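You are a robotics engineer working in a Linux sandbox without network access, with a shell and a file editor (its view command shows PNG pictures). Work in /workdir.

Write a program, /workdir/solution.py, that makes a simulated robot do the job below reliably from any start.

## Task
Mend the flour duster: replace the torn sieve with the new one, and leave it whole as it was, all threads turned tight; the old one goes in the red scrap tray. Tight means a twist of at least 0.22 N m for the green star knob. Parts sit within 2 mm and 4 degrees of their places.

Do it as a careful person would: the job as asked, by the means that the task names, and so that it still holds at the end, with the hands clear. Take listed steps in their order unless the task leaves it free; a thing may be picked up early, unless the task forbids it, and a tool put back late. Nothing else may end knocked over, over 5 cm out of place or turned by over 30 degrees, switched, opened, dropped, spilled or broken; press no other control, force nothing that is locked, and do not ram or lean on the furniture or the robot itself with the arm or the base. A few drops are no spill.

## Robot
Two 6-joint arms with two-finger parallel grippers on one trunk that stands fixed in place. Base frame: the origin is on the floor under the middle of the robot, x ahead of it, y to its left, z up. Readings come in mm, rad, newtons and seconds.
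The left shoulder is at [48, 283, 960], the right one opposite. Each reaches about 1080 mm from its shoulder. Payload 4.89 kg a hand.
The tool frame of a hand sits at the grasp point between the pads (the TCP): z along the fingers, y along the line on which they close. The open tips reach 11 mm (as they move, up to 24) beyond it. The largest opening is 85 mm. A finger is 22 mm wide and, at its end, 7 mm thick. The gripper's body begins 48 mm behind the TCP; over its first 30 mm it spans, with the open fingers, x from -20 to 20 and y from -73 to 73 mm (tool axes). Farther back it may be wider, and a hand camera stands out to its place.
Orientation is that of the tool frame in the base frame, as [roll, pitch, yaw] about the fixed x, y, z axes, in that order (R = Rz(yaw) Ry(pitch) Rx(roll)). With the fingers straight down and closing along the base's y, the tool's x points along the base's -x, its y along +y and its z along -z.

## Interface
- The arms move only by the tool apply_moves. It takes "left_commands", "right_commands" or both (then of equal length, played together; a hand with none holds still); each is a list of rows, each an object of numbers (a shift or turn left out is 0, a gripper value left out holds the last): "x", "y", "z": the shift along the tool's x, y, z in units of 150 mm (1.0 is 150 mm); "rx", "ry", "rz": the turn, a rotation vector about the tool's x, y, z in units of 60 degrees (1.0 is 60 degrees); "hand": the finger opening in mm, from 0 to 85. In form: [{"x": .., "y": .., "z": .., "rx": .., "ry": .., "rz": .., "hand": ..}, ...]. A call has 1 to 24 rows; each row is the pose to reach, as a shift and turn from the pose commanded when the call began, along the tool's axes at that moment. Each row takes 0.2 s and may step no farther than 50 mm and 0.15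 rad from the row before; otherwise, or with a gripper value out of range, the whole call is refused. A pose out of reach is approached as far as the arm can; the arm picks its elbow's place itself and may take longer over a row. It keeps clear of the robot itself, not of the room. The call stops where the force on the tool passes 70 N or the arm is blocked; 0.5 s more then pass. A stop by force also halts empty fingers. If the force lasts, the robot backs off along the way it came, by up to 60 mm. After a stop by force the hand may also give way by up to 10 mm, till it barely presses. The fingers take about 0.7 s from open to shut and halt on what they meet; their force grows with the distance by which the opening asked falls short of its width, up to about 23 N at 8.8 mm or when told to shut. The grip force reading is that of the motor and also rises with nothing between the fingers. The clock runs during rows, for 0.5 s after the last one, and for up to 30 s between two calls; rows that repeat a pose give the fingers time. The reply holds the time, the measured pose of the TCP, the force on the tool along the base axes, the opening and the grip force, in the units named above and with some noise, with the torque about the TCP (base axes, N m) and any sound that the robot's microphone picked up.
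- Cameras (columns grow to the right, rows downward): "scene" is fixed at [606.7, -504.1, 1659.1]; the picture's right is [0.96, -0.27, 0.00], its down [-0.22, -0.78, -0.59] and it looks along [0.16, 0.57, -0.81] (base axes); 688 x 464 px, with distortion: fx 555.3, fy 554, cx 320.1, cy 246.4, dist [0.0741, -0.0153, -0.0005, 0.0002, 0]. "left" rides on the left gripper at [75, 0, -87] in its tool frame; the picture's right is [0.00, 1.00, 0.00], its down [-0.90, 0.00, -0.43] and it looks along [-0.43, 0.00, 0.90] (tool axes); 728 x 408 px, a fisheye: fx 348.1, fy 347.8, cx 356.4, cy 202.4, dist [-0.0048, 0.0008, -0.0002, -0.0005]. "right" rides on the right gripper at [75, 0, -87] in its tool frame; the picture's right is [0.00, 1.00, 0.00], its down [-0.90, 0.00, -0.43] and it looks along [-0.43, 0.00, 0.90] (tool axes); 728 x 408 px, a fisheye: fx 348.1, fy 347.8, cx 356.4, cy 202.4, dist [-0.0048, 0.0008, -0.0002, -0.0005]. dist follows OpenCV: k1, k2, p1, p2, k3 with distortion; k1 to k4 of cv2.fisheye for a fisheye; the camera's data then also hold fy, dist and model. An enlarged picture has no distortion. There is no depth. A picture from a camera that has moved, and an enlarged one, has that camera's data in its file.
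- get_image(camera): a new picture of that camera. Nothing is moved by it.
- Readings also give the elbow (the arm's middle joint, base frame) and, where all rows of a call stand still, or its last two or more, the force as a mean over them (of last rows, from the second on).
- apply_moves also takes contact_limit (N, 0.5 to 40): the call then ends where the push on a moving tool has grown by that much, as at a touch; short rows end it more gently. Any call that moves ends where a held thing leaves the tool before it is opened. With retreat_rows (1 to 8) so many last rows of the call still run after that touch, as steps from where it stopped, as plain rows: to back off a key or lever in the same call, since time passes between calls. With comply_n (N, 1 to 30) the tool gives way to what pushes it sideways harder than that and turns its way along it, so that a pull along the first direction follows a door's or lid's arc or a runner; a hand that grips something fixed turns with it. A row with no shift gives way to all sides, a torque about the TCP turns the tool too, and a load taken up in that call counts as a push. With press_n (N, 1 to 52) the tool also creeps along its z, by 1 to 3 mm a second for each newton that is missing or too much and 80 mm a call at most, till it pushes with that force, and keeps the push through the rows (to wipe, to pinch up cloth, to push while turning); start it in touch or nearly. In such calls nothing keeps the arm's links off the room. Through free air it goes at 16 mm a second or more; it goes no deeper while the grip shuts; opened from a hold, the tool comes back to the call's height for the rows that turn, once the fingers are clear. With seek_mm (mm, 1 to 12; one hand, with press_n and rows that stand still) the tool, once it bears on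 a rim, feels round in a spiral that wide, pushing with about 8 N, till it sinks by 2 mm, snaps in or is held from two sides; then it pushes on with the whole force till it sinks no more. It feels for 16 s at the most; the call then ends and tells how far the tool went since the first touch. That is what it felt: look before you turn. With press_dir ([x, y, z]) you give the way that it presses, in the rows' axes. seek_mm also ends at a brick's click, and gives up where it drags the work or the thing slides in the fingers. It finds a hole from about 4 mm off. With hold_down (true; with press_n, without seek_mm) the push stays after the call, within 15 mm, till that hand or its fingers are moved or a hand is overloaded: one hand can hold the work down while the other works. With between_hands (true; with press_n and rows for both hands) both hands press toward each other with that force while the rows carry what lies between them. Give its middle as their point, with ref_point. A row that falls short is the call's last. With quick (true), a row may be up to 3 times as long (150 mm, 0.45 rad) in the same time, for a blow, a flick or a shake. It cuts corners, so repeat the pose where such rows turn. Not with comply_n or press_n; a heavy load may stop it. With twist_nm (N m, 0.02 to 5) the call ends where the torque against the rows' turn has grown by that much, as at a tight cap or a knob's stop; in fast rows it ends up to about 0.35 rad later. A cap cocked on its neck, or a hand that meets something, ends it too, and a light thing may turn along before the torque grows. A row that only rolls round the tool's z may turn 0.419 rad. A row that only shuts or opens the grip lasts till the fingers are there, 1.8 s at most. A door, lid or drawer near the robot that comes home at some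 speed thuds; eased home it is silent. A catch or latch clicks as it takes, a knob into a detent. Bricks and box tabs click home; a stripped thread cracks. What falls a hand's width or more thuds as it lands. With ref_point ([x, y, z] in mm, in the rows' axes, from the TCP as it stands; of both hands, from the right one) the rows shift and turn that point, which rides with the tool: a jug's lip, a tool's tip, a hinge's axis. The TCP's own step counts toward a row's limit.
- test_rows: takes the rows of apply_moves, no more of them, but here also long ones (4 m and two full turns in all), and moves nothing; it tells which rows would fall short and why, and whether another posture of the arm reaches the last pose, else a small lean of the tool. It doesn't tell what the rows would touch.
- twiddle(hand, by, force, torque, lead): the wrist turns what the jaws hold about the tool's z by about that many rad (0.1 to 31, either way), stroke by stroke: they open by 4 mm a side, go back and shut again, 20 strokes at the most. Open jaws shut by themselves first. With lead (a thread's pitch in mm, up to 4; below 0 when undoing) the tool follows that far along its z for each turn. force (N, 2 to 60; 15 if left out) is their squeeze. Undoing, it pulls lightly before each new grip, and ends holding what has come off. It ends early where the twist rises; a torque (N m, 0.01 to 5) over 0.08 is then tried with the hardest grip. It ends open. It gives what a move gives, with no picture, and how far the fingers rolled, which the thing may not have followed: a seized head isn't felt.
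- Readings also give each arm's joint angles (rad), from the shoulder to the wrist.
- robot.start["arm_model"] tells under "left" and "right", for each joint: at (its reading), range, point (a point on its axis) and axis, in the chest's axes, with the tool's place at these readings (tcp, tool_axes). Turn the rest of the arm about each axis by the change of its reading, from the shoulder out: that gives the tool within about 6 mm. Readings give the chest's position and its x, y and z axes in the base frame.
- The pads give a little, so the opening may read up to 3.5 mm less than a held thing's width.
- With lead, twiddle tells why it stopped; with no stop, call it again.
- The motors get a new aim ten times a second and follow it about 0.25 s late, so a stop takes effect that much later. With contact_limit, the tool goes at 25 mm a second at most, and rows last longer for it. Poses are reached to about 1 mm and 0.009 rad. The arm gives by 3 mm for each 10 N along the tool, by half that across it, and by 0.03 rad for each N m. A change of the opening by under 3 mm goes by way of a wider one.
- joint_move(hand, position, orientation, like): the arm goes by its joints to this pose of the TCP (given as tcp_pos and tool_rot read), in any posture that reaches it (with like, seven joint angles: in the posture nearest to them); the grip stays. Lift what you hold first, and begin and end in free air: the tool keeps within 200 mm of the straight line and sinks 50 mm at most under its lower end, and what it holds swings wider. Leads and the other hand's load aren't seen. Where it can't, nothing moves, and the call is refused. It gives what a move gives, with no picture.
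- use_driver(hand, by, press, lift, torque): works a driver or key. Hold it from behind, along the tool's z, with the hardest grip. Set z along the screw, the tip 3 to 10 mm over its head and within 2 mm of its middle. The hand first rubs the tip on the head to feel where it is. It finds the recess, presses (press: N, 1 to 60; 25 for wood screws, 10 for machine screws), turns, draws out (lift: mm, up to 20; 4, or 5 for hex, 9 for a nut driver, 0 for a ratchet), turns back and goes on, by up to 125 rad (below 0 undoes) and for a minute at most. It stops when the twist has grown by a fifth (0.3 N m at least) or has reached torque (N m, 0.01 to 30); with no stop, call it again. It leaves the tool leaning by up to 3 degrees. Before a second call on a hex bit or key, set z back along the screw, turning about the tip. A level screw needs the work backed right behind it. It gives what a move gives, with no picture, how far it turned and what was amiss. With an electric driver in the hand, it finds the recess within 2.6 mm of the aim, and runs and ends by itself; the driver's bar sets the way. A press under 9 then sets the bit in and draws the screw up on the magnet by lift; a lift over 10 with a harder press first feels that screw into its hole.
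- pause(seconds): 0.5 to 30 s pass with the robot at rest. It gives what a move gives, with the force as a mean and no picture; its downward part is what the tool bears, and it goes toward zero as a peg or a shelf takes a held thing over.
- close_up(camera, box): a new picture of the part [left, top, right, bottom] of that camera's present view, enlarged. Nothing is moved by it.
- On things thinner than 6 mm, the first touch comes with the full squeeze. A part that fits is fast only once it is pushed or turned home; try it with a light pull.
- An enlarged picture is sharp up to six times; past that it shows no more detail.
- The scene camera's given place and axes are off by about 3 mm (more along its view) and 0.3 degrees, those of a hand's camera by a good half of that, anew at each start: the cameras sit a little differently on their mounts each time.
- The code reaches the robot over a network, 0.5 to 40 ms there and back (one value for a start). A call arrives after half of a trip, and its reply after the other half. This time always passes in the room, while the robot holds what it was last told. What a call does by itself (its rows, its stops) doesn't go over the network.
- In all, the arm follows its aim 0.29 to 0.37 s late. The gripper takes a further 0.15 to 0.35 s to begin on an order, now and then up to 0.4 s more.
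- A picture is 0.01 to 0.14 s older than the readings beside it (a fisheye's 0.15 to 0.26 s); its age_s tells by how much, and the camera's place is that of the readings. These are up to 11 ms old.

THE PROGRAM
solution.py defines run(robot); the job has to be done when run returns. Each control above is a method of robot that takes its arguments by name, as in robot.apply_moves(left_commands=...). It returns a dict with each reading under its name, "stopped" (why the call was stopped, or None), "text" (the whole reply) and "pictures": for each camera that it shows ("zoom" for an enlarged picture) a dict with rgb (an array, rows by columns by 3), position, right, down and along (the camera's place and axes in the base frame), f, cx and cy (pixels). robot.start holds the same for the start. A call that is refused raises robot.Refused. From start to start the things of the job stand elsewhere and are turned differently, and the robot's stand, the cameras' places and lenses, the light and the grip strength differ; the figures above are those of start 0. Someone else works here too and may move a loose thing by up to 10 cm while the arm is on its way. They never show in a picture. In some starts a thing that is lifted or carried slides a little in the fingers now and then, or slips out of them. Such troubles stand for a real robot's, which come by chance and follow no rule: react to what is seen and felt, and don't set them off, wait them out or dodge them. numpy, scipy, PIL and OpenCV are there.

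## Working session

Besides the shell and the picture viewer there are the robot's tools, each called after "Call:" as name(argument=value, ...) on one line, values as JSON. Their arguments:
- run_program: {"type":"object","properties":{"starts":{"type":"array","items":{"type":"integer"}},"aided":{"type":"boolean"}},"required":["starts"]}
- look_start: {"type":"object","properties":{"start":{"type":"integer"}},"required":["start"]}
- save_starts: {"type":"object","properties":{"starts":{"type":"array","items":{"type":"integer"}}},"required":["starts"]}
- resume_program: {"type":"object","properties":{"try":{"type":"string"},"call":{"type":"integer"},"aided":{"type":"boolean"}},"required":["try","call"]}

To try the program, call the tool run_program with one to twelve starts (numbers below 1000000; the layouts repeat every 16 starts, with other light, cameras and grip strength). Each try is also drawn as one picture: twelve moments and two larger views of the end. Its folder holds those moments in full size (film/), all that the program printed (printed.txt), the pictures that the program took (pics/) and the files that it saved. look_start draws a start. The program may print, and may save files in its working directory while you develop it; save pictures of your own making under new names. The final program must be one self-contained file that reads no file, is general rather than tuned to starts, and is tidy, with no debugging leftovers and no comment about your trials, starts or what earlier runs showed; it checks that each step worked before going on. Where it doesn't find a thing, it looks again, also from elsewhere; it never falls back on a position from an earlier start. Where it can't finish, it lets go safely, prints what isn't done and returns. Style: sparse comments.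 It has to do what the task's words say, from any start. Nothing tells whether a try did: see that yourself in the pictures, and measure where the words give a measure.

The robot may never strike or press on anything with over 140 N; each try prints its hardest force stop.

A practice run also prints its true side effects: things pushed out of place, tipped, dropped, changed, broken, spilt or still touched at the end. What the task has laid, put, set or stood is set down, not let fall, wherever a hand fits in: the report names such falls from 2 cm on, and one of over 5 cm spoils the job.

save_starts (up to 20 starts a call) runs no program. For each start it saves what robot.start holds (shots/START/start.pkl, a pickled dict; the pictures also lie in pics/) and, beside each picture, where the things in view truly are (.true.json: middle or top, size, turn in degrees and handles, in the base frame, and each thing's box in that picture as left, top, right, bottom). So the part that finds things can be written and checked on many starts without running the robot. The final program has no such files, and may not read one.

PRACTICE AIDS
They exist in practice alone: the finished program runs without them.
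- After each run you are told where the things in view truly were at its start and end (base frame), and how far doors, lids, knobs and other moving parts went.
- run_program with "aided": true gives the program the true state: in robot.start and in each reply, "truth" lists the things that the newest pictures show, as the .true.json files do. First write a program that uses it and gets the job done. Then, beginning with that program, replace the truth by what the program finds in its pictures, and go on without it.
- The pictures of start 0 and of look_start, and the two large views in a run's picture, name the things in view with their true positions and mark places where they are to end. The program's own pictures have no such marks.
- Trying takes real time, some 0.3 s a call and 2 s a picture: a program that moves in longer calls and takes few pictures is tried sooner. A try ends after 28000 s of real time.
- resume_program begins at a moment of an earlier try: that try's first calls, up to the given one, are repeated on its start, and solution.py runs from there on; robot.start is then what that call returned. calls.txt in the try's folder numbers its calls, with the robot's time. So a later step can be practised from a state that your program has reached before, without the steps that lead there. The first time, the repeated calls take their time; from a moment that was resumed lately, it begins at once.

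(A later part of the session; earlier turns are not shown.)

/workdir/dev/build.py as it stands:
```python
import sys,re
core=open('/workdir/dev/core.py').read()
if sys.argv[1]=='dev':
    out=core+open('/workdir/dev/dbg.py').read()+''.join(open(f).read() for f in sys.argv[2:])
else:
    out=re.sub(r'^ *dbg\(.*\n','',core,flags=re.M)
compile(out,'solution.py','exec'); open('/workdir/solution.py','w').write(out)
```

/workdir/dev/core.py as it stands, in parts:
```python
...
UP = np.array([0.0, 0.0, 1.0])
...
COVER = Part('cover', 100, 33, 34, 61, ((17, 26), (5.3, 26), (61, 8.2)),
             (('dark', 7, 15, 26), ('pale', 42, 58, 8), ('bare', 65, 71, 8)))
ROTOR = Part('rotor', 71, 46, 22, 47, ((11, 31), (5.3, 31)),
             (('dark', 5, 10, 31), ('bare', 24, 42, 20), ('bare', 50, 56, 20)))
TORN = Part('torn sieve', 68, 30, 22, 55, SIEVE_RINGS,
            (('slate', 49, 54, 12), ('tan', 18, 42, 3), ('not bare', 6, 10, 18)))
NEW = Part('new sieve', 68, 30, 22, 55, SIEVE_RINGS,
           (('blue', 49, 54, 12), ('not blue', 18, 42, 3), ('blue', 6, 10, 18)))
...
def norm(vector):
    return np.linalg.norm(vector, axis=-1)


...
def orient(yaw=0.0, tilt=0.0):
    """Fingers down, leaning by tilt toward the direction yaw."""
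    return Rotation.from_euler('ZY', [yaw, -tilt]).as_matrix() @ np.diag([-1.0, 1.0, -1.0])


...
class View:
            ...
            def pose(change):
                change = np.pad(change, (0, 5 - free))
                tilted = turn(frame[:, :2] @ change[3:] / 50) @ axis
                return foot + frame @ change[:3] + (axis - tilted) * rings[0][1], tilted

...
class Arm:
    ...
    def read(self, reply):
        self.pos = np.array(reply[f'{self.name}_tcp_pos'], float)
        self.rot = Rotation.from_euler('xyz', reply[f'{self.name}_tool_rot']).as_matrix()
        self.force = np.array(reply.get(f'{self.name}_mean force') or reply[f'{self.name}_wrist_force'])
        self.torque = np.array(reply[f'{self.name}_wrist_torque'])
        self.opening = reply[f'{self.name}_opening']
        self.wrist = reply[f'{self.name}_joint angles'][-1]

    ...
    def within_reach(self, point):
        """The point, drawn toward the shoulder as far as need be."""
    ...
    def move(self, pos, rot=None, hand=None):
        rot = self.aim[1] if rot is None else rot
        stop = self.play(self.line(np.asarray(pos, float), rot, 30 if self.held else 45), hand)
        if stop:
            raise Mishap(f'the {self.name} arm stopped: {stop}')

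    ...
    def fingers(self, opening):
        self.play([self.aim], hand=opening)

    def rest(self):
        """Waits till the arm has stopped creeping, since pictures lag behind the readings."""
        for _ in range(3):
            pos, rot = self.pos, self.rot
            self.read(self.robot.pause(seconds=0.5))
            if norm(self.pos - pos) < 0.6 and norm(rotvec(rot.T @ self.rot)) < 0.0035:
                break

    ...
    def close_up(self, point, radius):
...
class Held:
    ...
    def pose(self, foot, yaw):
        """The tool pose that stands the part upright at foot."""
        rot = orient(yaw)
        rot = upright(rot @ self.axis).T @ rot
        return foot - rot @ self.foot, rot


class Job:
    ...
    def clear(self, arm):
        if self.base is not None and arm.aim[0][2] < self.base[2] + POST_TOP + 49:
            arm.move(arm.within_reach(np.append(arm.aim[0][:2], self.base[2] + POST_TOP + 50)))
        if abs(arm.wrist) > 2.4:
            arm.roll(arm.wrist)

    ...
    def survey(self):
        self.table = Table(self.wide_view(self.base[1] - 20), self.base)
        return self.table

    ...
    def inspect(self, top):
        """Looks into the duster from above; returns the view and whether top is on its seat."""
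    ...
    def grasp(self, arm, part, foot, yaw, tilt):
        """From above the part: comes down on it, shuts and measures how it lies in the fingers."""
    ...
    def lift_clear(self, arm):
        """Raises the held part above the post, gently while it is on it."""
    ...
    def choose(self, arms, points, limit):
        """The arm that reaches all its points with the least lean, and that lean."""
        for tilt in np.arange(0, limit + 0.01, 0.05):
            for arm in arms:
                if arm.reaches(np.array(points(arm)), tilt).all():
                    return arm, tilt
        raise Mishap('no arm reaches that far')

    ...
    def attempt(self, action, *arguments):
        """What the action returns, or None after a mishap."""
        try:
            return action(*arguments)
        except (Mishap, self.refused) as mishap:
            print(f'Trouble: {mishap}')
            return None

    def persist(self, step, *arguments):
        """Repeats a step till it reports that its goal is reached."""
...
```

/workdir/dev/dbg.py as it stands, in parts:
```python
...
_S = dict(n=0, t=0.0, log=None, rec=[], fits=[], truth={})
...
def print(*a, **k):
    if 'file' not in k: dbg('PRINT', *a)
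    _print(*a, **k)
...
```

Call:
run_program(starts=[44,45,46,47,48,49,50,51,52,53,54,55], aided=true)

```text
start 44: the program ran to its end; ended at 583 s after 430 calls; force stops 0; side effects: none; picture: runs/028_start44/film.png
truly, at the start (base frame, mm): flour duster middle [896.0, 314.0, 821.0], turned -110.0 degrees; new sieve middle [783.0, 24.0, 759.0], turned -168.0 degrees; duster cover middle [901.0, 312.0, 863.0], turned -110.0 degrees; green star knob middle [901.0, 312.0, 889.0], turned -110.0 degrees; red scrap tray top [973.0, 16.0, 753.0], turned -90.0 degrees
truly, at the end (base frame, mm): flour duster middle [896.0, 314.0, 821.0], turned -110.0 degrees; duster cover middle [901.0, 312.0, 863.0], turned -109.0 degrees; green star knob middle [992.0, 452.0, 763.0], turned 179.0 degrees; torn sieve middle [972.0, 33.0, 763.0], turned -125.0 degrees; red scrap tray top [973.0, 16.0, 753.0], turned -90.0 degrees
Trouble: the torn sieve is not to be seen
Trouble: the left arm stopped: stopped in row 6 (left hand): the held thing left the tool; the commanded pose is now the measured one
Trouble: the left arm stopped: out of reach
Trouble: the left arm stopped: out of reach
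Trouble: no green knob in view
Trouble: the left arm stopped: out of reach
Trouble: the left arm stopped: out of reach
Trouble: the left arm stopped: out of reach
Not done: screw the knob on; tighten the knob; check that the torn sieve lies in the tray

start 45: the program ran to its end; ended at 536 s after 354 calls; force stops 0; side effects: none; picture: runs/028_start45/film.png
truly, at the start (base frame, mm): flour duster middle [843.0, 115.0, 821.0], turned -119.0 degrees; new sieve middle [762.0, -145.0, 759.0], turned -160.0 degrees; duster cover middle [847.0, 113.0, 863.0], turned -119.0 degrees; green star knob middle [847.0, 113.0, 889.0], turned -119.0 degrees; red scrap tray top [923.0, -105.0, 753.0], turned -91.0 degrees
truly, at the end (base frame, mm): flour duster middle [843.0, 115.0, 821.0], turned -119.0 degrees; duster cover middle [847.0, 113.0, 863.0], turned -116.0 degrees; green star knob middle [847.0, 113.0, 889.0], turned 1.0 degrees; torn sieve middle [927.0, -124.0, 763.0], turned -136.0 degrees; red scrap tray top [923.0, -105.0, 753.0], turned -91.0 degrees
The duster is mended.

start 46: the program ran to its end; ended at 551 s after 365 calls; force stops 0; side effects: none; picture: runs/028_start46/film.png
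truly, at the start (base frame, mm): flour duster middle [774.0, 232.0, 821.0], turned -71.0 degrees; new sieve middle [683.0, 62.0, 759.0], turned -95.0 degrees; duster cover middle [779.0, 234.0, 863.0], turned -71.0 degrees; green star knob middle [779.0, 234.0, 889.0], turned -71.0 degrees; red scrap tray top [875.0, -25.0, 753.0], turned -90.0 degrees; yellow parts board middle [795.0, 195.0, 745.0], turned -90.0 degrees
truly, at the end (base frame, mm): flour duster middle [774.0, 232.0, 821.0], turned -71.0 degrees; duster cover middle [779.0, 234.0, 863.0], turned -71.0 degrees; green star knob middle [779.0, 234.0, 889.0], turned 58.0 degrees; torn sieve middle [878.0, -8.0, 763.0], turned -84.0 degrees; red scrap tray top [875.0, -25.0, 753.0], turned -90.0 degrees
The duster is mended.

start 47: the program ran to its end; ended at 549 s after 364 calls; force stops 0; side effects: none; picture: runs/028_start47/film.png
truly, at the start (base frame, mm): flour duster middle [727.0, 122.0, 821.0], turned -78.0 degrees; new sieve middle [675.0, -54.0, 759.0], turned -22.0 degrees; duster cover middle [732.0, 124.0, 863.0], turned -78.0 degrees; green star knob middle [732.0, 124.0, 889.0], turned -78.0 degrees; red scrap tray top [868.0, -119.0, 753.0], turned -90.0 degrees
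truly, at the end (base frame, mm): flour duster middle [727.0, 122.0, 821.0], turned -78.0 degrees; duster cover middle [733.0, 122.0, 863.0], turned -76.0 degrees; green star knob middle [732.0, 123.0, 889.0], turned 27.0 degrees; torn sieve middle [870.0, -142.0, 763.0], turned -78.0 degrees; red scrap tray top [868.0, -120.0, 753.0], turned -90.0 degrees
The duster is mended.

start 48: the program ran to its end; ended at 558 s after 383 calls; force stops 0; side effects: none; picture: runs/028_start48/film.png
truly, at the start (base frame, mm): flour duster middle [776.0, 133.0, 821.0], turned -129.0 degrees; new sieve middle [701.0, -68.0, 759.0], turned -72.0 degrees; duster cover middle [780.0, 129.0, 863.0], turned -129.0 degrees; green star knob middle [780.0, 129.0, 889.0], turned -129.0 degrees; red scrap tray top [873.0, -173.0, 753.0], turned -90.0 degrees
truly, at the end (base frame, mm): flour duster middle [776.0, 132.0, 821.0], turned -129.0 degrees; duster cover middle [781.0, 129.0, 863.0], turned -129.0 degrees; green star knob middle [780.0, 129.0, 889.0], turned -24.0 degrees; torn sieve middle [877.0, -191.0, 763.0], turned -151.0 degrees; red scrap tray top [873.0, -173.0, 753.0], turned -90.0 degrees
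The duster is mended.

start 49: the program ran to its end; ended at 548 s after 341 calls; force stops 0; side effects: none; picture: runs/028_start49/film.png
truly, at the start (base frame, mm): flour duster middle [817.0, 107.0, 821.0], turned -119.0 degrees; new sieve middle [705.0, -219.0, 759.0], turned 111.0 degrees; duster cover middle [821.0, 105.0, 863.0], turned -119.0 degrees; green star knob middle [821.0, 105.0, 889.0], turned -119.0 degrees; red scrap tray top [920.0, -190.0, 753.0], turned -90.0 degrees
truly, at the end (base frame, mm): flour duster middle [816.0, 107.0, 821.0], turned -119.0 degrees; duster cover middle [821.0, 104.0, 863.0], turned -119.0 degrees; green star knob middle [821.0, 105.0, 889.0], turned 1.0 degrees; torn sieve middle [920.0, -213.0, 763.0], turned -140.0 degrees; red scrap tray top [920.0, -190.0, 753.0], turned -90.0 degrees
The duster is mended.

start 50: the program ran to its end; ended at 560 s after 352 calls; force stops 0; side effects: none; picture: runs/028_start50/film.png
truly, at the start (base frame, mm): flour duster middle [772.0, 149.0, 821.0], turned -59.0 degrees; new sieve middle [672.0, -56.0, 759.0], turned -120.0 degrees; duster cover middle [776.0, 152.0, 863.0], turned -59.0 degrees; green star knob middle [776.0, 152.0, 889.0], turned -59.0 degrees; red scrap tray top [878.0, -131.0, 753.0], turned -90.0 degrees
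truly, at the end (base frame, mm): flour duster middle [772.0, 150.0, 821.0], turned -59.0 degrees; duster cover middle [777.0, 153.0, 863.0], turned -59.0 degrees; green star knob middle [776.0, 152.0, 889.0], turned 68.0 degrees; torn sieve middle [883.0, -149.0, 763.0], turned -82.0 degrees; red scrap tray top [878.0, -130.0, 753.0], turned -90.0 degrees
The duster is mended.

start 51: the program ran to its end; ended at 557 s after 363 calls; force stops 0; side effects: none; picture: runs/028_start51/film.png
truly, at the start (base frame, mm): flour duster middle [839.0, 115.0, 821.0], turned -47.0 degrees; new sieve middle [769.0, -178.0, 759.0], turned -77.0 degrees; duster cover middle [843.0, 118.0, 863.0], turned -47.0 degrees; green star knob middle [843.0, 118.0, 889.0], turned -47.0 degrees; red scrap tray top [925.0, -125.0, 753.0], turned -90.0 degrees
truly, at the end (base frame, mm): flour duster middle [839.0, 114.0, 821.0], turned -47.0 degrees; duster cover middle [844.0, 118.0, 863.0], turned -45.0 degrees; green star knob middle [843.0, 118.0, 889.0], turned 59.0 degrees; torn sieve middle [927.0, -145.0, 763.0], turned -64.0 degrees; red scrap tray top [925.0, -125.0, 753.0], turned -90.0 degrees
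The duster is mended.

start 52: the program ran to its end; ended at 574 s after 379 calls; force stops 0; side effects: none; picture: runs/028_start52/film.png
truly, at the start (base frame, mm): flour duster middle [739.0, 117.0, 821.0], turned -66.0 degrees; new sieve middle [669.0, -175.0, 759.0], turned 158.0 degrees; duster cover middle [744.0, 120.0, 863.0], turned -66.0 degrees; green star knob middle [744.0, 120.0, 889.0], turned -66.0 degrees; red scrap tray top [866.0, -155.0, 753.0], turned -90.0 degrees
truly, at the end (base frame, mm): flour duster middle [739.0, 118.0, 821.0], turned -66.0 degrees; duster cover middle [745.0, 120.0, 863.0], turned -66.0 degrees; green star knob middle [744.0, 120.0, 889.0], turned 47.0 degrees; torn sieve middle [871.0, -175.0, 763.0], turned -66.0 degrees; red scrap tray top [866.0, -155.0, 753.0], turned -90.0 degrees
The duster is mended.

start 53: the program ran to its end; ended at 556 s after 374 calls; force stops 0; side effects: none; picture: runs/028_start53/film.png
truly, at the start (base frame, mm): flour duster middle [841.0, 251.0, 821.0], turned -137.0 degrees; new sieve middle [766.0, 22.0, 759.0], turned -110.0 degrees; duster cover middle [845.0, 247.0, 863.0], turned -137.0 degrees; green star knob middle [845.0, 247.0, 889.0], turned -137.0 degrees; red scrap tray top [920.0, -56.0, 753.0], turned -91.0 degrees
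truly, at the end (base frame, mm): flour duster middle [842.0, 251.0, 821.0], turned -137.0 degrees; duster cover middle [845.0, 246.0, 863.0], turned -135.0 degrees; green star knob middle [845.0, 247.0, 889.0], turned -24.0 degrees; torn sieve middle [923.0, -42.0, 763.0], turned -153.0 degrees; red scrap tray top [920.0, -56.0, 753.0], turned -91.0 degrees
The duster is mended.

start 54: the program ran to its end; ended at 558 s after 367 calls; force stops 0; side effects: none; picture: runs/028_start54/film.png
truly, at the start (base frame, mm): flour duster middle [785.0, 261.0, 821.0], turned -81.0 degrees; new sieve middle [696.0, 72.0, 759.0], turned 103.0 degrees; duster cover middle [791.0, 262.0, 863.0], turned -81.0 degrees; green star knob middle [791.0, 262.0, 889.0], turned -81.0 degrees; red scrap tray top [868.0, 64.0, 753.0], turned -91.0 degrees
truly, at the end (base frame, mm): flour duster middle [786.0, 261.0, 821.0], turned -81.0 degrees; duster cover middle [791.0, 263.0, 863.0], turned -80.0 degrees; green star knob middle [791.0, 262.0, 889.0], turned 31.0 degrees; torn sieve middle [870.0, 80.0, 763.0], turned -80.0 degrees; red scrap tray top [868.0, 64.0, 753.0], turned -91.0 degrees
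The duster is mended.

start 55: the program ran to its end; ended at 653 s after 439 calls; force stops 0; side effects: none; picture: runs/028_start55/film.png
truly, at the start (base frame, mm): flour duster middle [726.0, 154.0, 821.0], turned -94.0 degrees; new sieve middle [684.0, -187.0, 759.0], turned 0.0 degrees; duster cover middle [731.0, 153.0, 863.0], turned -94.0 degrees; green star knob middle [731.0, 153.0, 889.0], turned -94.0 degrees; red scrap tray top [877.0, -154.0, 753.0], turned -90.0 degrees
truly, at the end (base frame, mm): flour duster middle [726.0, 154.0, 821.0], turned -94.0 degrees; duster cover middle [731.0, 153.0, 863.0], turned -95.0 degrees; green star knob middle [731.0, 153.0, 889.0], turned -145.0 degrees; torn sieve middle [878.0, -174.0, 763.0], turned -118.0 degrees; red scrap tray top [877.0, -154.0, 753.0], turned -90.0 degrees
Trouble: the cover has slipped out of the fingers
Trouble: the left arm stopped: stopped in row 4 (left hand): the held thing left the tool; the commanded pose is now the measured one
The duster is mended.
```

```bash
cd /workdir; grep -v "truth \(flour\|yellow\)" runs/028_start44/log.txt | cut -c1-210 | grep -B14 -A8 "PRINT Trouble: the torn"; echo ......; grep -v "truth \(flour\|yellow\)" runs/028_start44/log.txt | cut -c1-210 | sed -n '/DONE put the cover/,$p'
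```

```text
[145 235] scrap left 0.400 [971.82  31.1  753.43]
[148 238] sight torn sieve [-0.05 -0.08  0.  ] 0.894
[154 245] grasp torn sieve 21.600 [-0.04 -0.1   0.13]
[155 250]       truth torn sieve [900.0, 313.0, 929.0] -110.000 0 [920.0, 938.0]
[156 252]       truth torn sieve [950.0, 131.0, 928.0] -125.000 0 [918.0, 937.0]
[157 254]       truth torn sieve [973.0, 30.0, 816.0] -125.000 0 [807.0, 826.0]
[159 255] gauge torn sieve [ 0.24 -0.59 -0.11] 0.936
[160 256]       truth torn sieve [973.0, 31.0, 806.0] -125.000 0 [797.0, 816.0]
[161 258]       truth torn sieve [972.0, 33.0, 769.0] -125.000 0 [760.0, 778.0]
[162 260]       truth torn sieve [972.0, 33.0, 763.0] -125.000 0 [754.0, 772.0]
[162 260] set down torn sieve [971.82  31.1  753.43] True 1.200 [ 0.3 -0.9  0.6]
[168 268] mat 22.000 [[725.0, -106.0], [720.0, 572.0], [1054.0, 575.0], [1058.0, -104.0]]
[168 268] tray [973.7   12.02] [184. 134.]
[168 268] find torn sieve [970.7   32.02 750.43] 0.203
[168 268] PRINT Trouble: the torn sieve is not to be seen
[173 274] mat 23.000 [[727.0, -106.0], [719.0, 571.0], [1051.0, 574.0], [1058.0, -102.0]]
[173 274] tray [972.7   16.02] [188. 140.]
[173 274] find torn sieve [972.7   32.02 750.43] 0.815
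[173 274] DONE put the torn sieve in the tray
[176 278] mat 22.000 [[725.0, -107.0], [720.0, 572.0], [1054.0, 575.0], [1059.0, -104.0]]
[176 278] find new sieve [778.7   26.02 750.43] 0.876
[180 285] hover new sieve [782.55  24.39 750.43] [ 3.84 -1.63  0.  ] 0.807
[185 291] grasp new sieve 21.500 [-0.12  0.09  1.35]
......
[285 416] DONE put the cover back
[288 420] mat 22.000 [[725.0, -107.0], [719.0, 572.0], [1052.0, 575.0], [1058.0, -104.0]]
[288 420] find knob [838.76 470.03 750.43] 0.978
[292 425] hover knob [840.65 470.96 750.43] [1.89 0.93 0.  ] 1.000
[300 434]       truth green star knob [841.0, 472.0, 764.0] 51.000 1 [750.0, 778.0]
[300 434] grasp knob 41.000 [0.08 0.08 0.07]
[302 435] in hand [-0.14  0.53  0.  ] [0. 0. 1.] 1.000
[303 436]       truth green star knob [842.0, 472.0, 794.0] 51.000 1 [780.0, 808.0]
[304 438]       truth green star knob [844.0, 470.0, 934.0] 51.000 1 [920.0, 948.0]
[305 439]       truth green star knob [902.0, 462.0, 932.0] 51.000 1 [918.0, 946.0]
[307 440] sight cover [0.17 0.3  0.  ] 0.894
[308 442]    >> apply_moves ['heard: thud', 'stopped in row 6 (left hand): the held thing left the tool; the commanded pose is now the measured one']
[308 442]       truth green star knob [992.0, 452.0, 763.0] 179.000 180 [750.0, 777.0]
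[308 442] PRINT Trouble: the left arm stopped: stopped in row 6 (left hand): the held thing left the tool; the commanded pose is now the measured one
[313 447] sight knob [-0.16  0.21  0.  ] 0.986
[313 447] inspect knob [-2.01  2.87  0.  ] 0.167
[316 451] mat 23.000 [[727.0, -106.0], [720.0, 570.0], [1051.0, 574.0], [1058.0, -103.0]]
[329 464] knob pose [992.11 452.44 757.99] [ 0.04  0.01 -1.  ] 0.152 [np.float64(0.16), np.float64(0.22), np.float64(0.22), np.float64(0.22), np.float64(0.22), np.float64(0.22)]
[330 467]    >> apply_moves ['left hand out of reach, approached as far as the arm can: row 6 (row 6: joint 3 at its end (1 is at the shoulder); short by 10.0 mm and 0.14 rad)']
[330 467] PRINT Trouble: the left arm stopped: out of reach
[335 473] sight knob [ 0.42 -0.22  0.  ] 0.986
[335 473] inspect knob [-1.81  2.24  0.  ] 0.153
[339 477] mat 22.000 [[726.0, -108.0], [720.0, 572.0], [1052.0, 576.0], [1058.0, -104.0]]
[351 491] knob pose [991.8  452.05 758.87] [ 0.02 -0.02 -1.  ] 0.160 [np.float64(0.16), np.float64(0.21), np.float64(0.22), np.float64(0.22), np.float64(0.22), np.float64(0.23)]
[352 494]    >> apply_moves ['left hand out of reach, approached as far as the arm can: row 5 (row 5: joint 3 at its end (1 is at the shoulder); short by 8.0 mm and 0.14 rad)']
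[352 494] PRINT Trouble: the left arm stopped: out of reach
[357 499] sight knob [-0.25  0.33  0.  ] 0.986
[357 499] inspect knob [-2.25  3.14  0.  ] 0.139
[360 503] mat 22.000 [[724.0, -107.0], [718.0, 572.0], [1053.0, 575.0], [1059.0, -104.0]]
[363 505] PRINT Trouble: no green knob in view
[368 510] sight knob [-0.18 -0.12  0.  ] 0.986
[368 510] inspect knob [-3.15  3.85  0.  ] 0.181
[371 514] mat 22.000 [[725.0, -107.0], [719.0, 572.0], [1052.0, 575.0], [1058.0, -104.0]]
[384 527] knob pose [991.01 452.81 759.77] [-0.04  0.04 -1.  ] 0.175 [np.float64(0.18), np.float64(0.21), np.float64(0.22), np.float64(0.22), np.float64(0.22), np.float64(0.23)]
[385 530]    >> apply_moves ['left hand out of reach, approached as far as the arm can: row 5 (row 5: joint 3 at its end (1 is at the shoulder); short by 6.0 mm and 0.122 rad)']
[385 530] PRINT Trouble: the left arm stopped: out of reach
[390 535] sight knob [ 0.26 -0.01  0.  ] 0.972
[390 535] inspect knob [-1.93  2.87  0.  ] 0.167
[393 539] mat 23.000 [[726.0, -106.0], [720.0, 570.0], [1051.0, 573.0], [1056.0, -103.0]]
[405 552] knob pose [991.62 452.43 758.27] [ 0.    0.03 -1.  ] 0.154 [np.float64(0.16), np.float64(0.22), np.float64(0.22), np.float64(0.22), np.float64(0.23), np.float64(0.23)]
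[406 554]    >> apply_moves ['left hand out of reach, approached as far as the arm can: row 5 (row 5: joint 3 at its end (1 is at the shoulder); short by 3.0 mm and 0.052 rad)']
[406 554] PRINT Trouble: the left arm stopped: out of reach
[411 559] sight knob [ 0.01 -0.02  0.  ] 0.986
[411 559] inspect knob [-2.77  3.52  0.  ] 0.139
[414 563] mat 22.000 [[721.0, -106.0], [721.0, 574.0], [1053.0, 574.0], [1053.0, -106.0]]
[426 575] knob pose [991.81 452.24 757.74] [-0.02  0.03 -1.  ] 0.160 [np.float64(0.16), np.float64(0.21), np.float64(0.21), np.float64(0.22), np.float64(0.22), np.float64(0.23)]
[427 577]    >> apply_moves ['left hand out of reach, approached as far as the arm can: row 5 (row 5: joint 3 at its end (1 is at the shoulder); short by 7.0 mm and 0.122 rad)']
[427 577] PRINT Trouble: the left arm stopped: out of reach
[430 583] PRINT Not done: screw the knob on; tighten the knob; check that the torn sieve lies in the tray
[430 583] real time 1045.233
```

```bash
cd /workdir && grep -v "truth \(flour\|yellow\)" runs/028_start55/log.txt | cut -c1-210 | grep -B12 -A16 "PRINT Trouble"; grep -h " tight " runs/028*/log.txt
```

```text
[82 150]       truth green star knob [671.0, 313.0, 771.0] 48.000 0 [757.0, 784.0]
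[83 152]       truth green star knob [671.0, 313.0, 764.0] 48.000 0 [750.0, 777.0]
[83 152] set down knob [671.08 313.01 750.36] True 0.055 [-0.2  0.5  0.2]
[84 153]       truth green star knob [671.0, 313.0, 763.0] 48.000 0 [750.0, 777.0]
[85 154] DONE unscrew the knob
[89 158] mat 21.000 [[964.0, -276.0], [630.0, -274.0], [633.0, 406.0], [966.0, 405.0]]
[92 162] sight cover [ 0.09 -0.49  0.  ] 0.944
[92 162] inspect cover [-0.02  0.    0.  ] 0.903
[97 169] grasp cover 33.900 [0.02 0.1  0.41]
[98 172]       truth duster cover [732.0, 153.0, 933.0] -94.000 0 [920.0, 946.0]
[99 174]       truth duster cover [795.0, 327.0, 933.0] -94.000 0 [920.0, 946.0]
[100 176]       truth duster cover [802.0, 346.0, 763.0] -95.000 0 [750.0, 776.0]
[102 177] PRINT Trouble: the cover has slipped out of the fingers
[108 185]       truth brush rotor [730.0, 144.0, 837.0] -94.000 0 [821.0, 852.0]
[108 185]       truth torn sieve [731.0, 153.0, 827.0] -94.000 0 [818.0, 836.0]
[108 185] mat 21.000 [[964.0, -274.0], [631.0, -273.0], [633.0, 407.0], [966.0, 406.0]]
[111 188] sight cover [0.03 0.4  0.  ] 0.810
[111 188] inspect cover [-3.04 -3.98  0.  ] 0.264
[115 192] mat 21.000 [[964.0, -275.0], [631.0, -274.0], [633.0, 406.0], [966.0, 405.0]]
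[115 192] find cover [801.24 343.17 750.36] 1.000
[115 192] DONE take the cover off
[118 195] mat 23.000 [[633.0, -271.0], [633.0, 403.0], [963.0, 403.0], [963.0, -271.0]]
[121 199] sight rotor [-0.07 -0.16  0.  ] 0.824
[121 199] inspect rotor [0.03 0.05 0.  ] 0.653
[121 199] rotor angle 26.000
[126 205]       truth brush rotor [730.0, 143.0, 837.0] -94.000 0 [821.0, 853.0]
[126 205] grasp rotor 22.000 [0.33 0.21 0.31]
[127 210]       truth brush rotor [730.0, 143.0, 936.0] -94.000 0 [920.0, 952.0]
[128 212]       truth brush rotor [885.0, 244.0, 935.0] -94.000 0 [920.0, 951.0]
--
[281 405] inspect cover [ 0.04 -0.02  0.  ] 0.889
[281 405] DONE put the cover back
[284 408] mat 21.000 [[965.0, -275.0], [631.0, -275.0], [631.0, 405.0], [965.0, 405.0]]
[284 408] find knob [669.16 311.06 750.36] 0.998
[288 413] hover knob [671.39 313.1  750.36] [2.23 2.04 0.  ] 1.000
[292 418]       truth green star knob [671.0, 314.0, 764.0] 49.000 1 [750.0, 778.0]
[292 418] grasp knob 41.000 [ 0.03 -0.01  0.04]
[294 419] in hand [ 0.34 -0.11  0.  ] [0. 0. 1.] 1.000
[295 420]       truth green star knob [671.0, 314.0, 793.0] 49.000 1 [779.0, 807.0]
[296 422]       truth green star knob [670.0, 314.0, 934.0] 49.000 1 [920.0, 948.0]
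[297 424]    >> apply_moves ['heard: thud', 'stopped in row 4 (left hand): the held thing left the tool; the commanded pose is now the measured one']
[297 424]       truth green star knob [694.0, 373.0, 763.0] 0.000 180 [750.0, 777.0]
[297 424] PRINT Trouble: the left arm stopped: stopped in row 4 (left hand): the held thing left the tool; the commanded pose is now the measured one
[302 430] sight knob [ 0.22 -0.08  0.  ] 1.000
[302 430] inspect knob [-3.65  4.32  0.  ] 0.292
[305 433] mat 21.000 [[964.0, -274.0], [631.0, -273.0], [633.0, 407.0], [967.0, 406.0]]
[318 446] knob pose [693.93 372.61 757.77] [ 0.03  0.02 -1.  ] 0.175 [np.float64(0.18), np.float64(0.22), np.float64(0.22), np.float64(0.22), np.float64(0.22), np.float64(0.24)]
[323 457]       truth green star knob [693.0, 373.0, 764.0] 0.000 180 [750.0, 777.0]
[323 457] turn knob -1.402 0.000 0.000 [-0.43  0.19  0.23] 41.700 [ 0.07 -0.11  0.09]
[324 459]       truth green star knob [694.0, 373.0, 942.0] 0.000 180 [928.0, 955.0]
[326 461]       truth green star knob [694.0, 373.0, 941.0] 88.000 180 [928.0, 955.0]
[327 463]       truth green star knob [873.0, 335.0, 941.0] 74.000 180 [928.0, 955.0]
[328 464]       truth green star knob [873.0, 335.0, 811.0] 74.000 180 [797.0, 824.0]
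[329 466]       truth green star knob [873.0, 335.0, 783.0] 74.000 180 [770.0, 797.0]
[330 469]       truth green star knob [873.0, 335.0, 764.0] 74.000 180 [750.0, 777.0]
[330 469] laid True [  0.49   0.88 -11.89] [0.2 0.  0.8] 41.700
[331 470]       truth green star knob [873.0, 335.0, 763.0] 74.000 180 [750.0, 777.0]
[339 480] knob pose [873.07 335.37 758.77] [ 0.01  0.   -1.  ] 0.156 [np.float64(0.17), np.float64(0.22), np.float64(0.23), np.float64(0.23), np.float64(0.24), np.float64(0.25)]
[344 492]       truth green star knob [873.0, 335.0, 764.0] 74.000 180 [750.0, 777.0]
[346 526] tight the twist at the wrist rose to the torque asked for -0.204 62.200
[357 542] tight the twist at the wrist rose to the torque asked for -0.145 62.400
[356 540] tight the twist at the wrist rose to the torque asked for -0.140 62.000
[375 548] tight the twist at the wrist rose to the torque asked for -0.155 62.000
[333 537] tight the twist at the wrist rose to the torque asked for -0.152 62.300
[344 550] tight the twist at the wrist rose to the torque asked for -0.236 61.500
[355 548] tight the twist at the wrist rose to the torque asked for -0.105 62.000
[371 565] tight the twist at the wrist rose to the torque asked for -0.002 61.400
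[365 546] tight the twist at the wrist rose to the torque asked for -0.305 62.100
[359 547] tight the twist at the wrist rose to the torque asked for 0.623 61.300
[431 644] tight the twist at the wrist rose to the torque asked for -0.052 62.600
```

View /workdir/runs/028_start44/film.png

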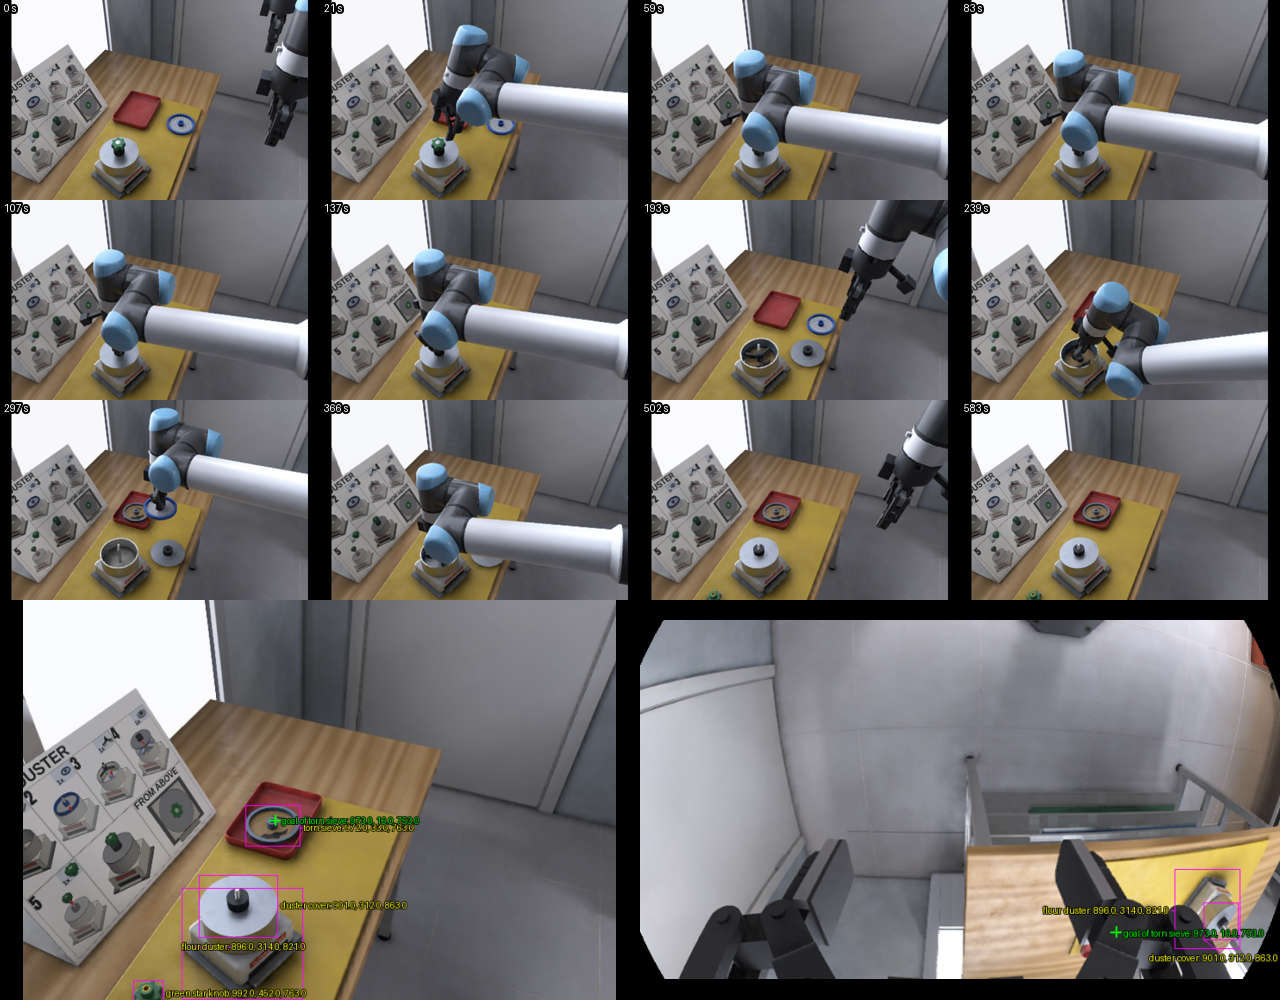

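```bash
cd /workdir && cat > dev/e6.py <<'E'
NAMES = {COVER: 'duster cover', ROTOR: 'brush rotor', TORN: 'torn sieve', NEW: 'new sieve'}
def experiment(robot):
    job = Job(robot); arm = job.left
    rng = np.random.default_rng(int(abs(hash((round(arm.pos[0], 1), round(arm.pos[1], 1), float(arm.first_view.rgb.mean()))))) % 2**31)
    job.persist(job.find_duster); job.persist(job.unscrew)
    def throw(part):
        job.lift_clear(arm)
        a = rng.uniform(1.0, 2.0); d = np.array([np.cos(a), np.sin(a), 0]); inward = rng.random() < 0.5
        at = rng.uniform(5, 115); over = job.base + 170 * UP
        # the fingers open about two rows after the order
        path = [at + (30 * i if inward else -30 * i) for i in (4, 3, 2, 1, 0, -1, -2)]
        poses = [arm.held.pose(over + d * p, 0.0) for p in path]
        arm.move(*poses[0]); origin, axes = arm.aim; rows = []
        for i, (pos, rot) in enumerate(poses[1:]):
            rows.append(dict(zip('xyz', (axes.T @ (pos - origin) / 150).tolist())))
            if i >= 2: rows[-1]['hand'] = part.width + 8
        arm.held = None
        arm.read(robot.apply_moves(left_commands=rows)); arm.aim = arm.pos, orient()
        arm.rest(); arm.rest(); arm.move(job.base + [0, 0, 260], orient(), hand=85); arm.view()
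        job.survey()
        t = _S['truth'][NAMES[part]]; c = np.array(t['centre']) - job.base
        print('DROP', part.name, 'in' if inward else 'out', '%.0f' % at, '->', 'r %.0f' % norm(c[:2]), 'along %.0f' % (c @ d), 'z %.0f' % c[2], 'tilt', t['tilt'])
        if not (t['tilt'] < 4 and c[2] < 25):
            for yaw in (0, 1.2, -1.2):
                try:
                    rot = orient(yaw, 0.2); arm.move(arm.within_reach(job.base + c * [1, 1, 0] + 240 * UP - 30 * rot[:, 2]), rot); arm.close_up(job.base + c, 100)
                except Mishap: pass
        return c, t['tilt']
    for part in (COVER, ROTOR, TORN):
        view, seated = job.inspect(part)
        if not seated: print('not seated', part.name); break
        arm.fingers(part.width + 20); job.grasp(arm, part, job.base + part.seat * UP, 0.0, 0.0)
        for k in range(4):
            c, tilt = throw(part)
            if tilt > 4 or c[2] > 25 or k == 3: break
            foot = job.base + c * [1, 1, 0]
            if job.attempt(job.pick_up, arm, part, foot, job.choose([arm], lambda _: [foot + 95 * UP], 0.55)[1]) is None:
                job.attempt(job.recover); break
        if c[2] > 60: break
        job.clear(arm)
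E
python dev/build.py dev dev/e6.py
```

```text
(no output)
```

Call:
run_program(starts=[0,1,2,3,16,17,18,19,20,22,23,24], aided=true)

```text
start 0: the program ran to its end; ended at 201 s after 118 calls; force stops 0; side effects: none; picture: runs/029_start0/film.png
truly, at the start (base frame, mm): flour duster middle [776.0, 133.0, 821.0], turned -129.0 degrees; new sieve middle [701.0, -68.0, 759.0], turned -72.0 degrees; duster cover middle [780.0, 129.0, 863.0], turned -129.0 degrees; green star knob middle [780.0, 129.0, 889.0], turned -129.0 degrees; red scrap tray top [873.0, -173.0, 753.0], turned -90.0 degrees
truly, at the end (base frame, mm): flour duster middle [776.0, 132.0, 821.0], turned -129.0 degrees; new sieve middle [701.0, -68.0, 759.0], turned -72.0 degrees; duster cover middle [780.0, 129.0, 863.0], turned -134.0 degrees; green star knob middle [721.0, 291.0, 763.0], turned 13.0 degrees; red scrap tray top [873.0, -173.0, 753.0], turned -90.0 degrees; yellow parts board middle [795.0, 47.0, 745.0], turned -90.0 degrees; flour duster leaflet middle [1111.0, 80.0, 873.0], turned -88.0 degrees; red scrap tray middle [873.0, -173.0, 762.0], turned -90.0 degrees
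DROP cover out 27 -> r 0 along 0 z 112 tilt 0

start 1: the program ran to its end; ended at 314 s after 200 calls; force stops 0; side effects: fd torn was dropped, not set down; picture: runs/029_start1/film.png
truly, at the start (base frame, mm): flour duster middle [817.0, 107.0, 821.0], turned -119.0 degrees; new sieve middle [705.0, -219.0, 759.0], turned 111.0 degrees; duster cover middle [821.0, 105.0, 863.0], turned -119.0 degrees; green star knob middle [821.0, 105.0, 889.0], turned -119.0 degrees; red scrap tray top [920.0, -190.0, 753.0], turned -90.0 degrees
truly, at the end (base frame, mm): flour duster middle [816.0, 107.0, 821.0], turned -119.0 degrees; new sieve middle [705.0, -219.0, 759.0], turned 111.0 degrees; brush rotor middle [826.0, 258.0, 769.0], turned 96.0 degrees; duster cover middle [742.0, 271.0, 766.0], turned -177.0 degrees; green star knob middle [753.0, 318.0, 765.0], turned 44.0 degrees; torn sieve middle [888.0, 231.0, 763.0], turned -92.0 degrees; red scrap tray top [920.0, -190.0, 753.0], turned -90.0 degrees; flour duster leaflet middle [1137.0, 163.0, 873.0], turned -95.0 degrees; yellow parts board middle [841.0, 30.0, 745.0], turned -90.0 degrees
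DROP cover in 36 -> r 183 along 182 z 16 tilt 170
DROP rotor out 92 -> r 131 along 119 z 15 tilt 180
DROP torn sieve out 20 -> r 136 along 122 z 9 tilt 0
DROP torn sieve in 45 -> r 143 along 128 z 13 tilt 169

start 2: the program ran to its end; ended at 264 s after 170 calls; force stops 0; side effects: fd knob on the floor; picture: runs/029_start2/film.png
truly, at the start (base frame, mm): flour duster middle [772.0, 149.0, 821.0], turned -59.0 degrees; new sieve middle [672.0, -56.0, 759.0], turned -120.0 degrees; duster cover middle [776.0, 152.0, 863.0], turned -59.0 degrees; green star knob middle [776.0, 152.0, 889.0], turned -59.0 degrees; red scrap tray top [878.0, -131.0, 753.0], turned -90.0 degrees
truly, at the end (base frame, mm): flour duster middle [772.0, 149.0, 821.0], turned -59.0 degrees; new sieve middle [672.0, -56.0, 759.0], turned -120.0 degrees; brush rotor middle [776.0, 132.0, 848.0], turned 35.0 degrees; duster cover middle [778.0, 302.0, 767.0], turned -73.0 degrees; torn sieve middle [776.0, 152.0, 827.0], turned -59.0 degrees; red scrap tray top [878.0, -131.0, 753.0], turned -90.0 degrees; yellow parts board middle [797.0, 89.0, 745.0], turned -90.0 degrees; red scrap tray middle [878.0, -131.0, 762.0], turned -90.0 degrees; flour duster leaflet middle [1119.0, 60.0, 873.0], turned -92.0 degrees
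DROP cover in 103 -> r 151 along 151 z 17 tilt 5
DROP rotor out 103 -> r 214 along 197 z 15 tilt 0
DROP rotor out 15 -> r 19 along -19 z 98 tilt 36

start 3: the program ran to its end; ended at 239 s after 152 calls; force stops 0; side effects: none; picture: runs/029_start3/film.png
truly, at the start (base frame, mm): flour duster middle [839.0, 115.0, 821.0], turned -47.0 degrees; new sieve middle [769.0, -178.0, 759.0], turned -77.0 degrees; duster cover middle [843.0, 118.0, 863.0], turned -47.0 degrees; green star knob middle [843.0, 118.0, 889.0], turned -47.0 degrees; red scrap tray top [925.0, -125.0, 753.0], turned -90.0 degrees
truly, at the end (base frame, mm): flour duster middle [839.0, 115.0, 821.0], turned -47.0 degrees; new sieve middle [769.0, -178.0, 759.0], turned -77.0 degrees; brush rotor middle [850.0, 159.0, 847.0], turned -28.0 degrees; duster cover middle [805.0, 229.0, 792.0], turned -15.0 degrees; green star knob middle [784.0, 282.0, 763.0], turned 94.0 degrees; torn sieve middle [843.0, 119.0, 827.0], turned -47.0 degrees; red scrap tray top [925.0, -125.0, 753.0], turned -90.0 degrees; yellow parts board middle [845.0, 95.0, 745.0], turned -90.0 degrees; flour duster leaflet middle [1142.0, 2.0, 873.0], turned -87.0 degrees; red scrap tray middle [925.0, -125.0, 762.0], turned -90.0 degrees
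DROP cover in 26 -> r 116 along 116 z 42 tilt 35
DROP rotor out 65 -> r 40 along 40 z 97 tilt 31

start 16: the program ran to its end; ended at 202 s after 120 calls; force stops 0; side effects: none; picture: runs/029_start16/film.png
truly, at the start (base frame, mm): flour duster middle [776.0, 133.0, 821.0], turned -129.0 degrees; new sieve middle [701.0, -68.0, 759.0], turned -72.0 degrees; duster cover middle [780.0, 129.0, 863.0], turned -129.0 degrees; green star knob middle [780.0, 129.0, 889.0], turned -129.0 degrees; red scrap tray top [873.0, -173.0, 753.0], turned -90.0 degrees
truly, at the end (base frame, mm): flour duster middle [776.0, 133.0, 821.0], turned -129.0 degrees; new sieve middle [701.0, -68.0, 759.0], turned -72.0 degrees; brush rotor middle [774.0, 122.0, 837.0], turned -129.0 degrees; duster cover middle [788.0, 174.0, 873.0], turned -136.0 degrees; green star knob middle [721.0, 290.0, 763.0], turned 14.0 degrees; torn sieve middle [780.0, 129.0, 827.0], turned -129.0 degrees; red scrap tray top [873.0, -173.0, 753.0], turned -90.0 degrees; yellow parts board middle [795.0, 48.0, 745.0], turned -90.0 degrees; flour duster leaflet middle [1111.0, 80.0, 873.0], turned -88.0 degrees; red scrap tray middle [873.0, -173.0, 762.0], turned -90.0 degrees
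DROP cover out 86 -> r 45 along 45 z 122 tilt 32

start 17: the program ran to its end; ended at 202 s after 116 calls; force stops 0; side effects: none; picture: runs/029_start17/film.png
truly, at the start (base frame, mm): flour duster middle [817.0, 107.0, 821.0], turned -119.0 degrees; new sieve middle [705.0, -219.0, 759.0], turned 111.0 degrees; duster cover middle [821.0, 105.0, 863.0], turned -119.0 degrees; green star knob middle [821.0, 105.0, 889.0], turned -119.0 degrees; red scrap tray top [920.0, -190.0, 753.0], turned -90.0 degrees
truly, at the end (base frame, mm): flour duster middle [816.0, 107.0, 821.0], turned -119.0 degrees; new sieve middle [705.0, -219.0, 759.0], turned 111.0 degrees; brush rotor middle [816.0, 96.0, 837.0], turned -119.0 degrees; duster cover middle [809.0, 147.0, 873.0], turned -125.0 degrees; green star knob middle [761.0, 264.0, 763.0], turned 22.0 degrees; torn sieve middle [821.0, 105.0, 827.0], turned -119.0 degrees; red scrap tray top [920.0, -190.0, 753.0], turned -90.0 degrees; yellow parts board middle [841.0, 30.0, 745.0], turned -90.0 degrees; flour duster leaflet middle [1137.0, 163.0, 873.0], turned -95.0 degrees; red scrap tray middle [920.0, -190.0, 762.0], turned -90.0 degrees
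DROP cover out 80 -> r 45 along 44 z 123 tilt 33

start 18: the program ran to its end; ended at 236 s after 149 calls; force stops 0; side effects: none; picture: runs/029_start18/film.png
truly, at the start (base frame, mm): flour duster middle [772.0, 149.0, 821.0], turned -59.0 degrees; new sieve middle [672.0, -56.0, 759.0], turned -120.0 degrees; duster cover middle [776.0, 152.0, 863.0], turned -59.0 degrees; green star knob middle [776.0, 152.0, 889.0], turned -59.0 degrees; red scrap tray top [878.0, -131.0, 753.0], turned -90.0 degrees; yellow parts board middle [797.0, 89.0, 745.0], turned -90.0 degrees
truly, at the end (base frame, mm): flour duster middle [772.0, 149.0, 821.0], turned -59.0 degrees; new sieve middle [672.0, -56.0, 759.0], turned -120.0 degrees; brush rotor middle [791.0, 170.0, 845.0], turned -36.0 degrees; duster cover middle [830.0, 222.0, 808.0], turned -47.0 degrees; green star knob middle [716.0, 312.0, 763.0], turned 85.0 degrees; torn sieve middle [776.0, 152.0, 827.0], turned -59.0 degrees; red scrap tray top [878.0, -131.0, 753.0], turned -90.0 degrees; yellow parts board middle [797.0, 89.0, 745.0], turned -90.0 degrees; flour duster leaflet middle [1119.0, 60.0, 873.0], turned -92.0 degrees; red scrap tray middle [878.0, -131.0, 762.0], turned -90.0 degrees
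DROP cover in 70 -> r 89 along 88 z 58 tilt 71
DROP rotor out 74 -> r 23 along 23 z 95 tilt 41

start 19: the program ran to its end; ended at 282 s after 169 calls; force stops 0; side effects: fd torn was dropped, not set down; picture: runs/029_start19/film.png
truly, at the start (base frame, mm): flour duster middle [839.0, 115.0, 821.0], turned -47.0 degrees; new sieve middle [769.0, -178.0, 759.0], turned -77.0 degrees; duster cover middle [843.0, 118.0, 863.0], turned -47.0 degrees; green star knob middle [843.0, 118.0, 889.0], turned -47.0 degrees; red scrap tray top [925.0, -125.0, 753.0], turned -90.0 degrees
truly, at the end (base frame, mm): flour duster middle [839.0, 115.0, 821.0], turned -47.0 degrees; new sieve middle [769.0, -178.0, 759.0], turned -77.0 degrees; brush rotor middle [797.0, 251.0, 773.0], turned 114.0 degrees; duster cover middle [868.0, 204.0, 808.0], turned -34.0 degrees; green star knob middle [779.0, 287.0, 763.0], turned 93.0 degrees; torn sieve middle [932.0, 282.0, 759.0], turned -51.0 degrees; red scrap tray top [925.0, -125.0, 753.0], turned -90.0 degrees; yellow parts board middle [845.0, 95.0, 745.0], turned -90.0 degrees; flour duster leaflet middle [1142.0, 2.0, 873.0], turned -87.0 degrees
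DROP cover in 51 -> r 89 along 88 z 58 tilt 73
DROP rotor in 48 -> r 138 along 132 z 22 tilt 157
DROP torn sieve in 75 -> r 186 along 176 z 9 tilt 180

start 20: the program ran to its end; ended at 205 s after 115 calls; force stops 0; side effects: none; picture: runs/029_start20/film.png
truly, at the start (base frame, mm): flour duster middle [739.0, 117.0, 821.0], turned -66.0 degrees; new sieve middle [669.0, -175.0, 759.0], turned 158.0 degrees; duster cover middle [744.0, 120.0, 863.0], turned -66.0 degrees; green star knob middle [744.0, 120.0, 889.0], turned -66.0 degrees; red scrap tray top [866.0, -155.0, 753.0], turned -90.0 degrees
truly, at the end (base frame, mm): flour duster middle [739.0, 117.0, 821.0], turned -66.0 degrees; new sieve middle [669.0, -175.0, 759.0], turned 158.0 degrees; brush rotor middle [748.0, 111.0, 837.0], turned -66.0 degrees; duster cover middle [760.0, 161.0, 873.0], turned -62.0 degrees; green star knob middle [684.0, 279.0, 763.0], turned 75.0 degrees; torn sieve middle [744.0, 120.0, 827.0], turned -66.0 degrees; red scrap tray top [866.0, -155.0, 753.0], turned -90.0 degrees; yellow parts board middle [786.0, 65.0, 745.0], turned -90.0 degrees; flour duster leaflet middle [1082.0, 138.0, 873.0], turned -87.0 degrees; red scrap tray middle [866.0, -155.0, 762.0], turned -90.0 degrees
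DROP cover out 86 -> r 45 along 45 z 123 tilt 33

start 22: the program ran to its end; ended at 195 s after 114 calls; force stops 0; side effects: none; picture: runs/029_start22/film.png
truly, at the start (base frame, mm): flour duster middle [785.0, 261.0, 821.0], turned -81.0 degrees; new sieve middle [696.0, 72.0, 759.0], turned 103.0 degrees; duster cover middle [791.0, 262.0, 863.0], turned -81.0 degrees; green star knob middle [791.0, 262.0, 889.0], turned -81.0 degrees; red scrap tray top [868.0, 64.0, 753.0], turned -91.0 degrees; yellow parts board middle [791.0, 285.0, 745.0], turned -91.0 degrees
truly, at the end (base frame, mm): flour duster middle [785.0, 261.0, 821.0], turned -81.0 degrees; new sieve middle [696.0, 72.0, 759.0], turned 103.0 degrees; brush rotor middle [792.0, 253.0, 837.0], turned -81.0 degrees; duster cover middle [786.0, 252.0, 895.0], turned -73.0 degrees; green star knob middle [731.0, 422.0, 763.0], turned 76.0 degrees; torn sieve middle [791.0, 262.0, 827.0], turned -81.0 degrees; red scrap tray top [868.0, 64.0, 753.0], turned -91.0 degrees; yellow parts board middle [791.0, 285.0, 745.0], turned -91.0 degrees; red scrap tray middle [868.0, 64.0, 762.0], turned -91.0 degrees; flour duster leaflet middle [1087.0, 272.0, 873.0], turned -91.0 degrees
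DROP cover out 5 -> r 12 along -12 z 145 tilt 33

start 23: the program ran to its end; ended at 196 s after 121 calls; force stops 0; side effects: none; picture: runs/029_start23/film.png
truly, at the start (base frame, mm): flour duster middle [726.0, 154.0, 821.0], turned -94.0 degrees; new sieve middle [684.0, -187.0, 759.0], turned 0.0 degrees; duster cover middle [731.0, 153.0, 863.0], turned -94.0 degrees; green star knob middle [731.0, 153.0, 889.0], turned -94.0 degrees; red scrap tray top [877.0, -154.0, 753.0], turned -90.0 degrees
truly, at the end (base frame, mm): flour duster middle [726.0, 154.0, 821.0], turned -94.0 degrees; new sieve middle [684.0, -187.0, 759.0], turned 0.0 degrees; brush rotor middle [730.0, 144.0, 837.0], turned -94.0 degrees; duster cover middle [734.0, 169.0, 892.0], turned -93.0 degrees; green star knob middle [672.0, 313.0, 763.0], turned 50.0 degrees; torn sieve middle [731.0, 154.0, 827.0], turned -94.0 degrees; red scrap tray top [877.0, -154.0, 753.0], turned -90.0 degrees; yellow parts board middle [799.0, 67.0, 745.0], turned -90.0 degrees; flour duster leaflet middle [1100.0, 160.0, 873.0], turned -90.0 degrees; red scrap tray middle [877.0, -154.0, 762.0], turned -90.0 degrees
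DROP cover out 59 -> r 15 along 15 z 142 tilt 33

start 24: the program ran to its end; ended at 236 s after 141 calls; force stops 0; side effects: none; picture: runs/029_start24/film.png
truly, at the start (base frame, mm): flour duster middle [732.0, 216.0, 821.0], turned -73.0 degrees; new sieve middle [689.0, -79.0, 759.0], turned -39.0 degrees; duster cover middle [737.0, 217.0, 863.0], turned -73.0 degrees; green star knob middle [737.0, 217.0, 889.0], turned -73.0 degrees; red scrap tray top [875.0, -25.0, 753.0], turned -90.0 degrees
truly, at the end (base frame, mm): flour duster middle [732.0, 215.0, 821.0], turned -73.0 degrees; new sieve middle [689.0, -79.0, 759.0], turned -39.0 degrees; brush rotor middle [765.0, 272.0, 854.0], turned -119.0 degrees; duster cover middle [867.0, 412.0, 763.0], turned -54.0 degrees; green star knob middle [678.0, 377.0, 763.0], turned 72.0 degrees; torn sieve middle [737.0, 217.0, 827.0], turned -73.0 degrees; red scrap tray top [875.0, -25.0, 753.0], turned -90.0 degrees; yellow parts board middle [795.0, 195.0, 745.0], turned -90.0 degrees; red scrap tray middle [875.0, -25.0, 762.0], turned -90.0 degrees; flour duster leaflet middle [1109.0, 122.0, 873.0], turned -95.0 degrees
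DROP cover out 92 -> r 235 along 228 z 12 tilt 180
DROP rotor out 100 -> r 62 along 62 z 103 tilt 51
```

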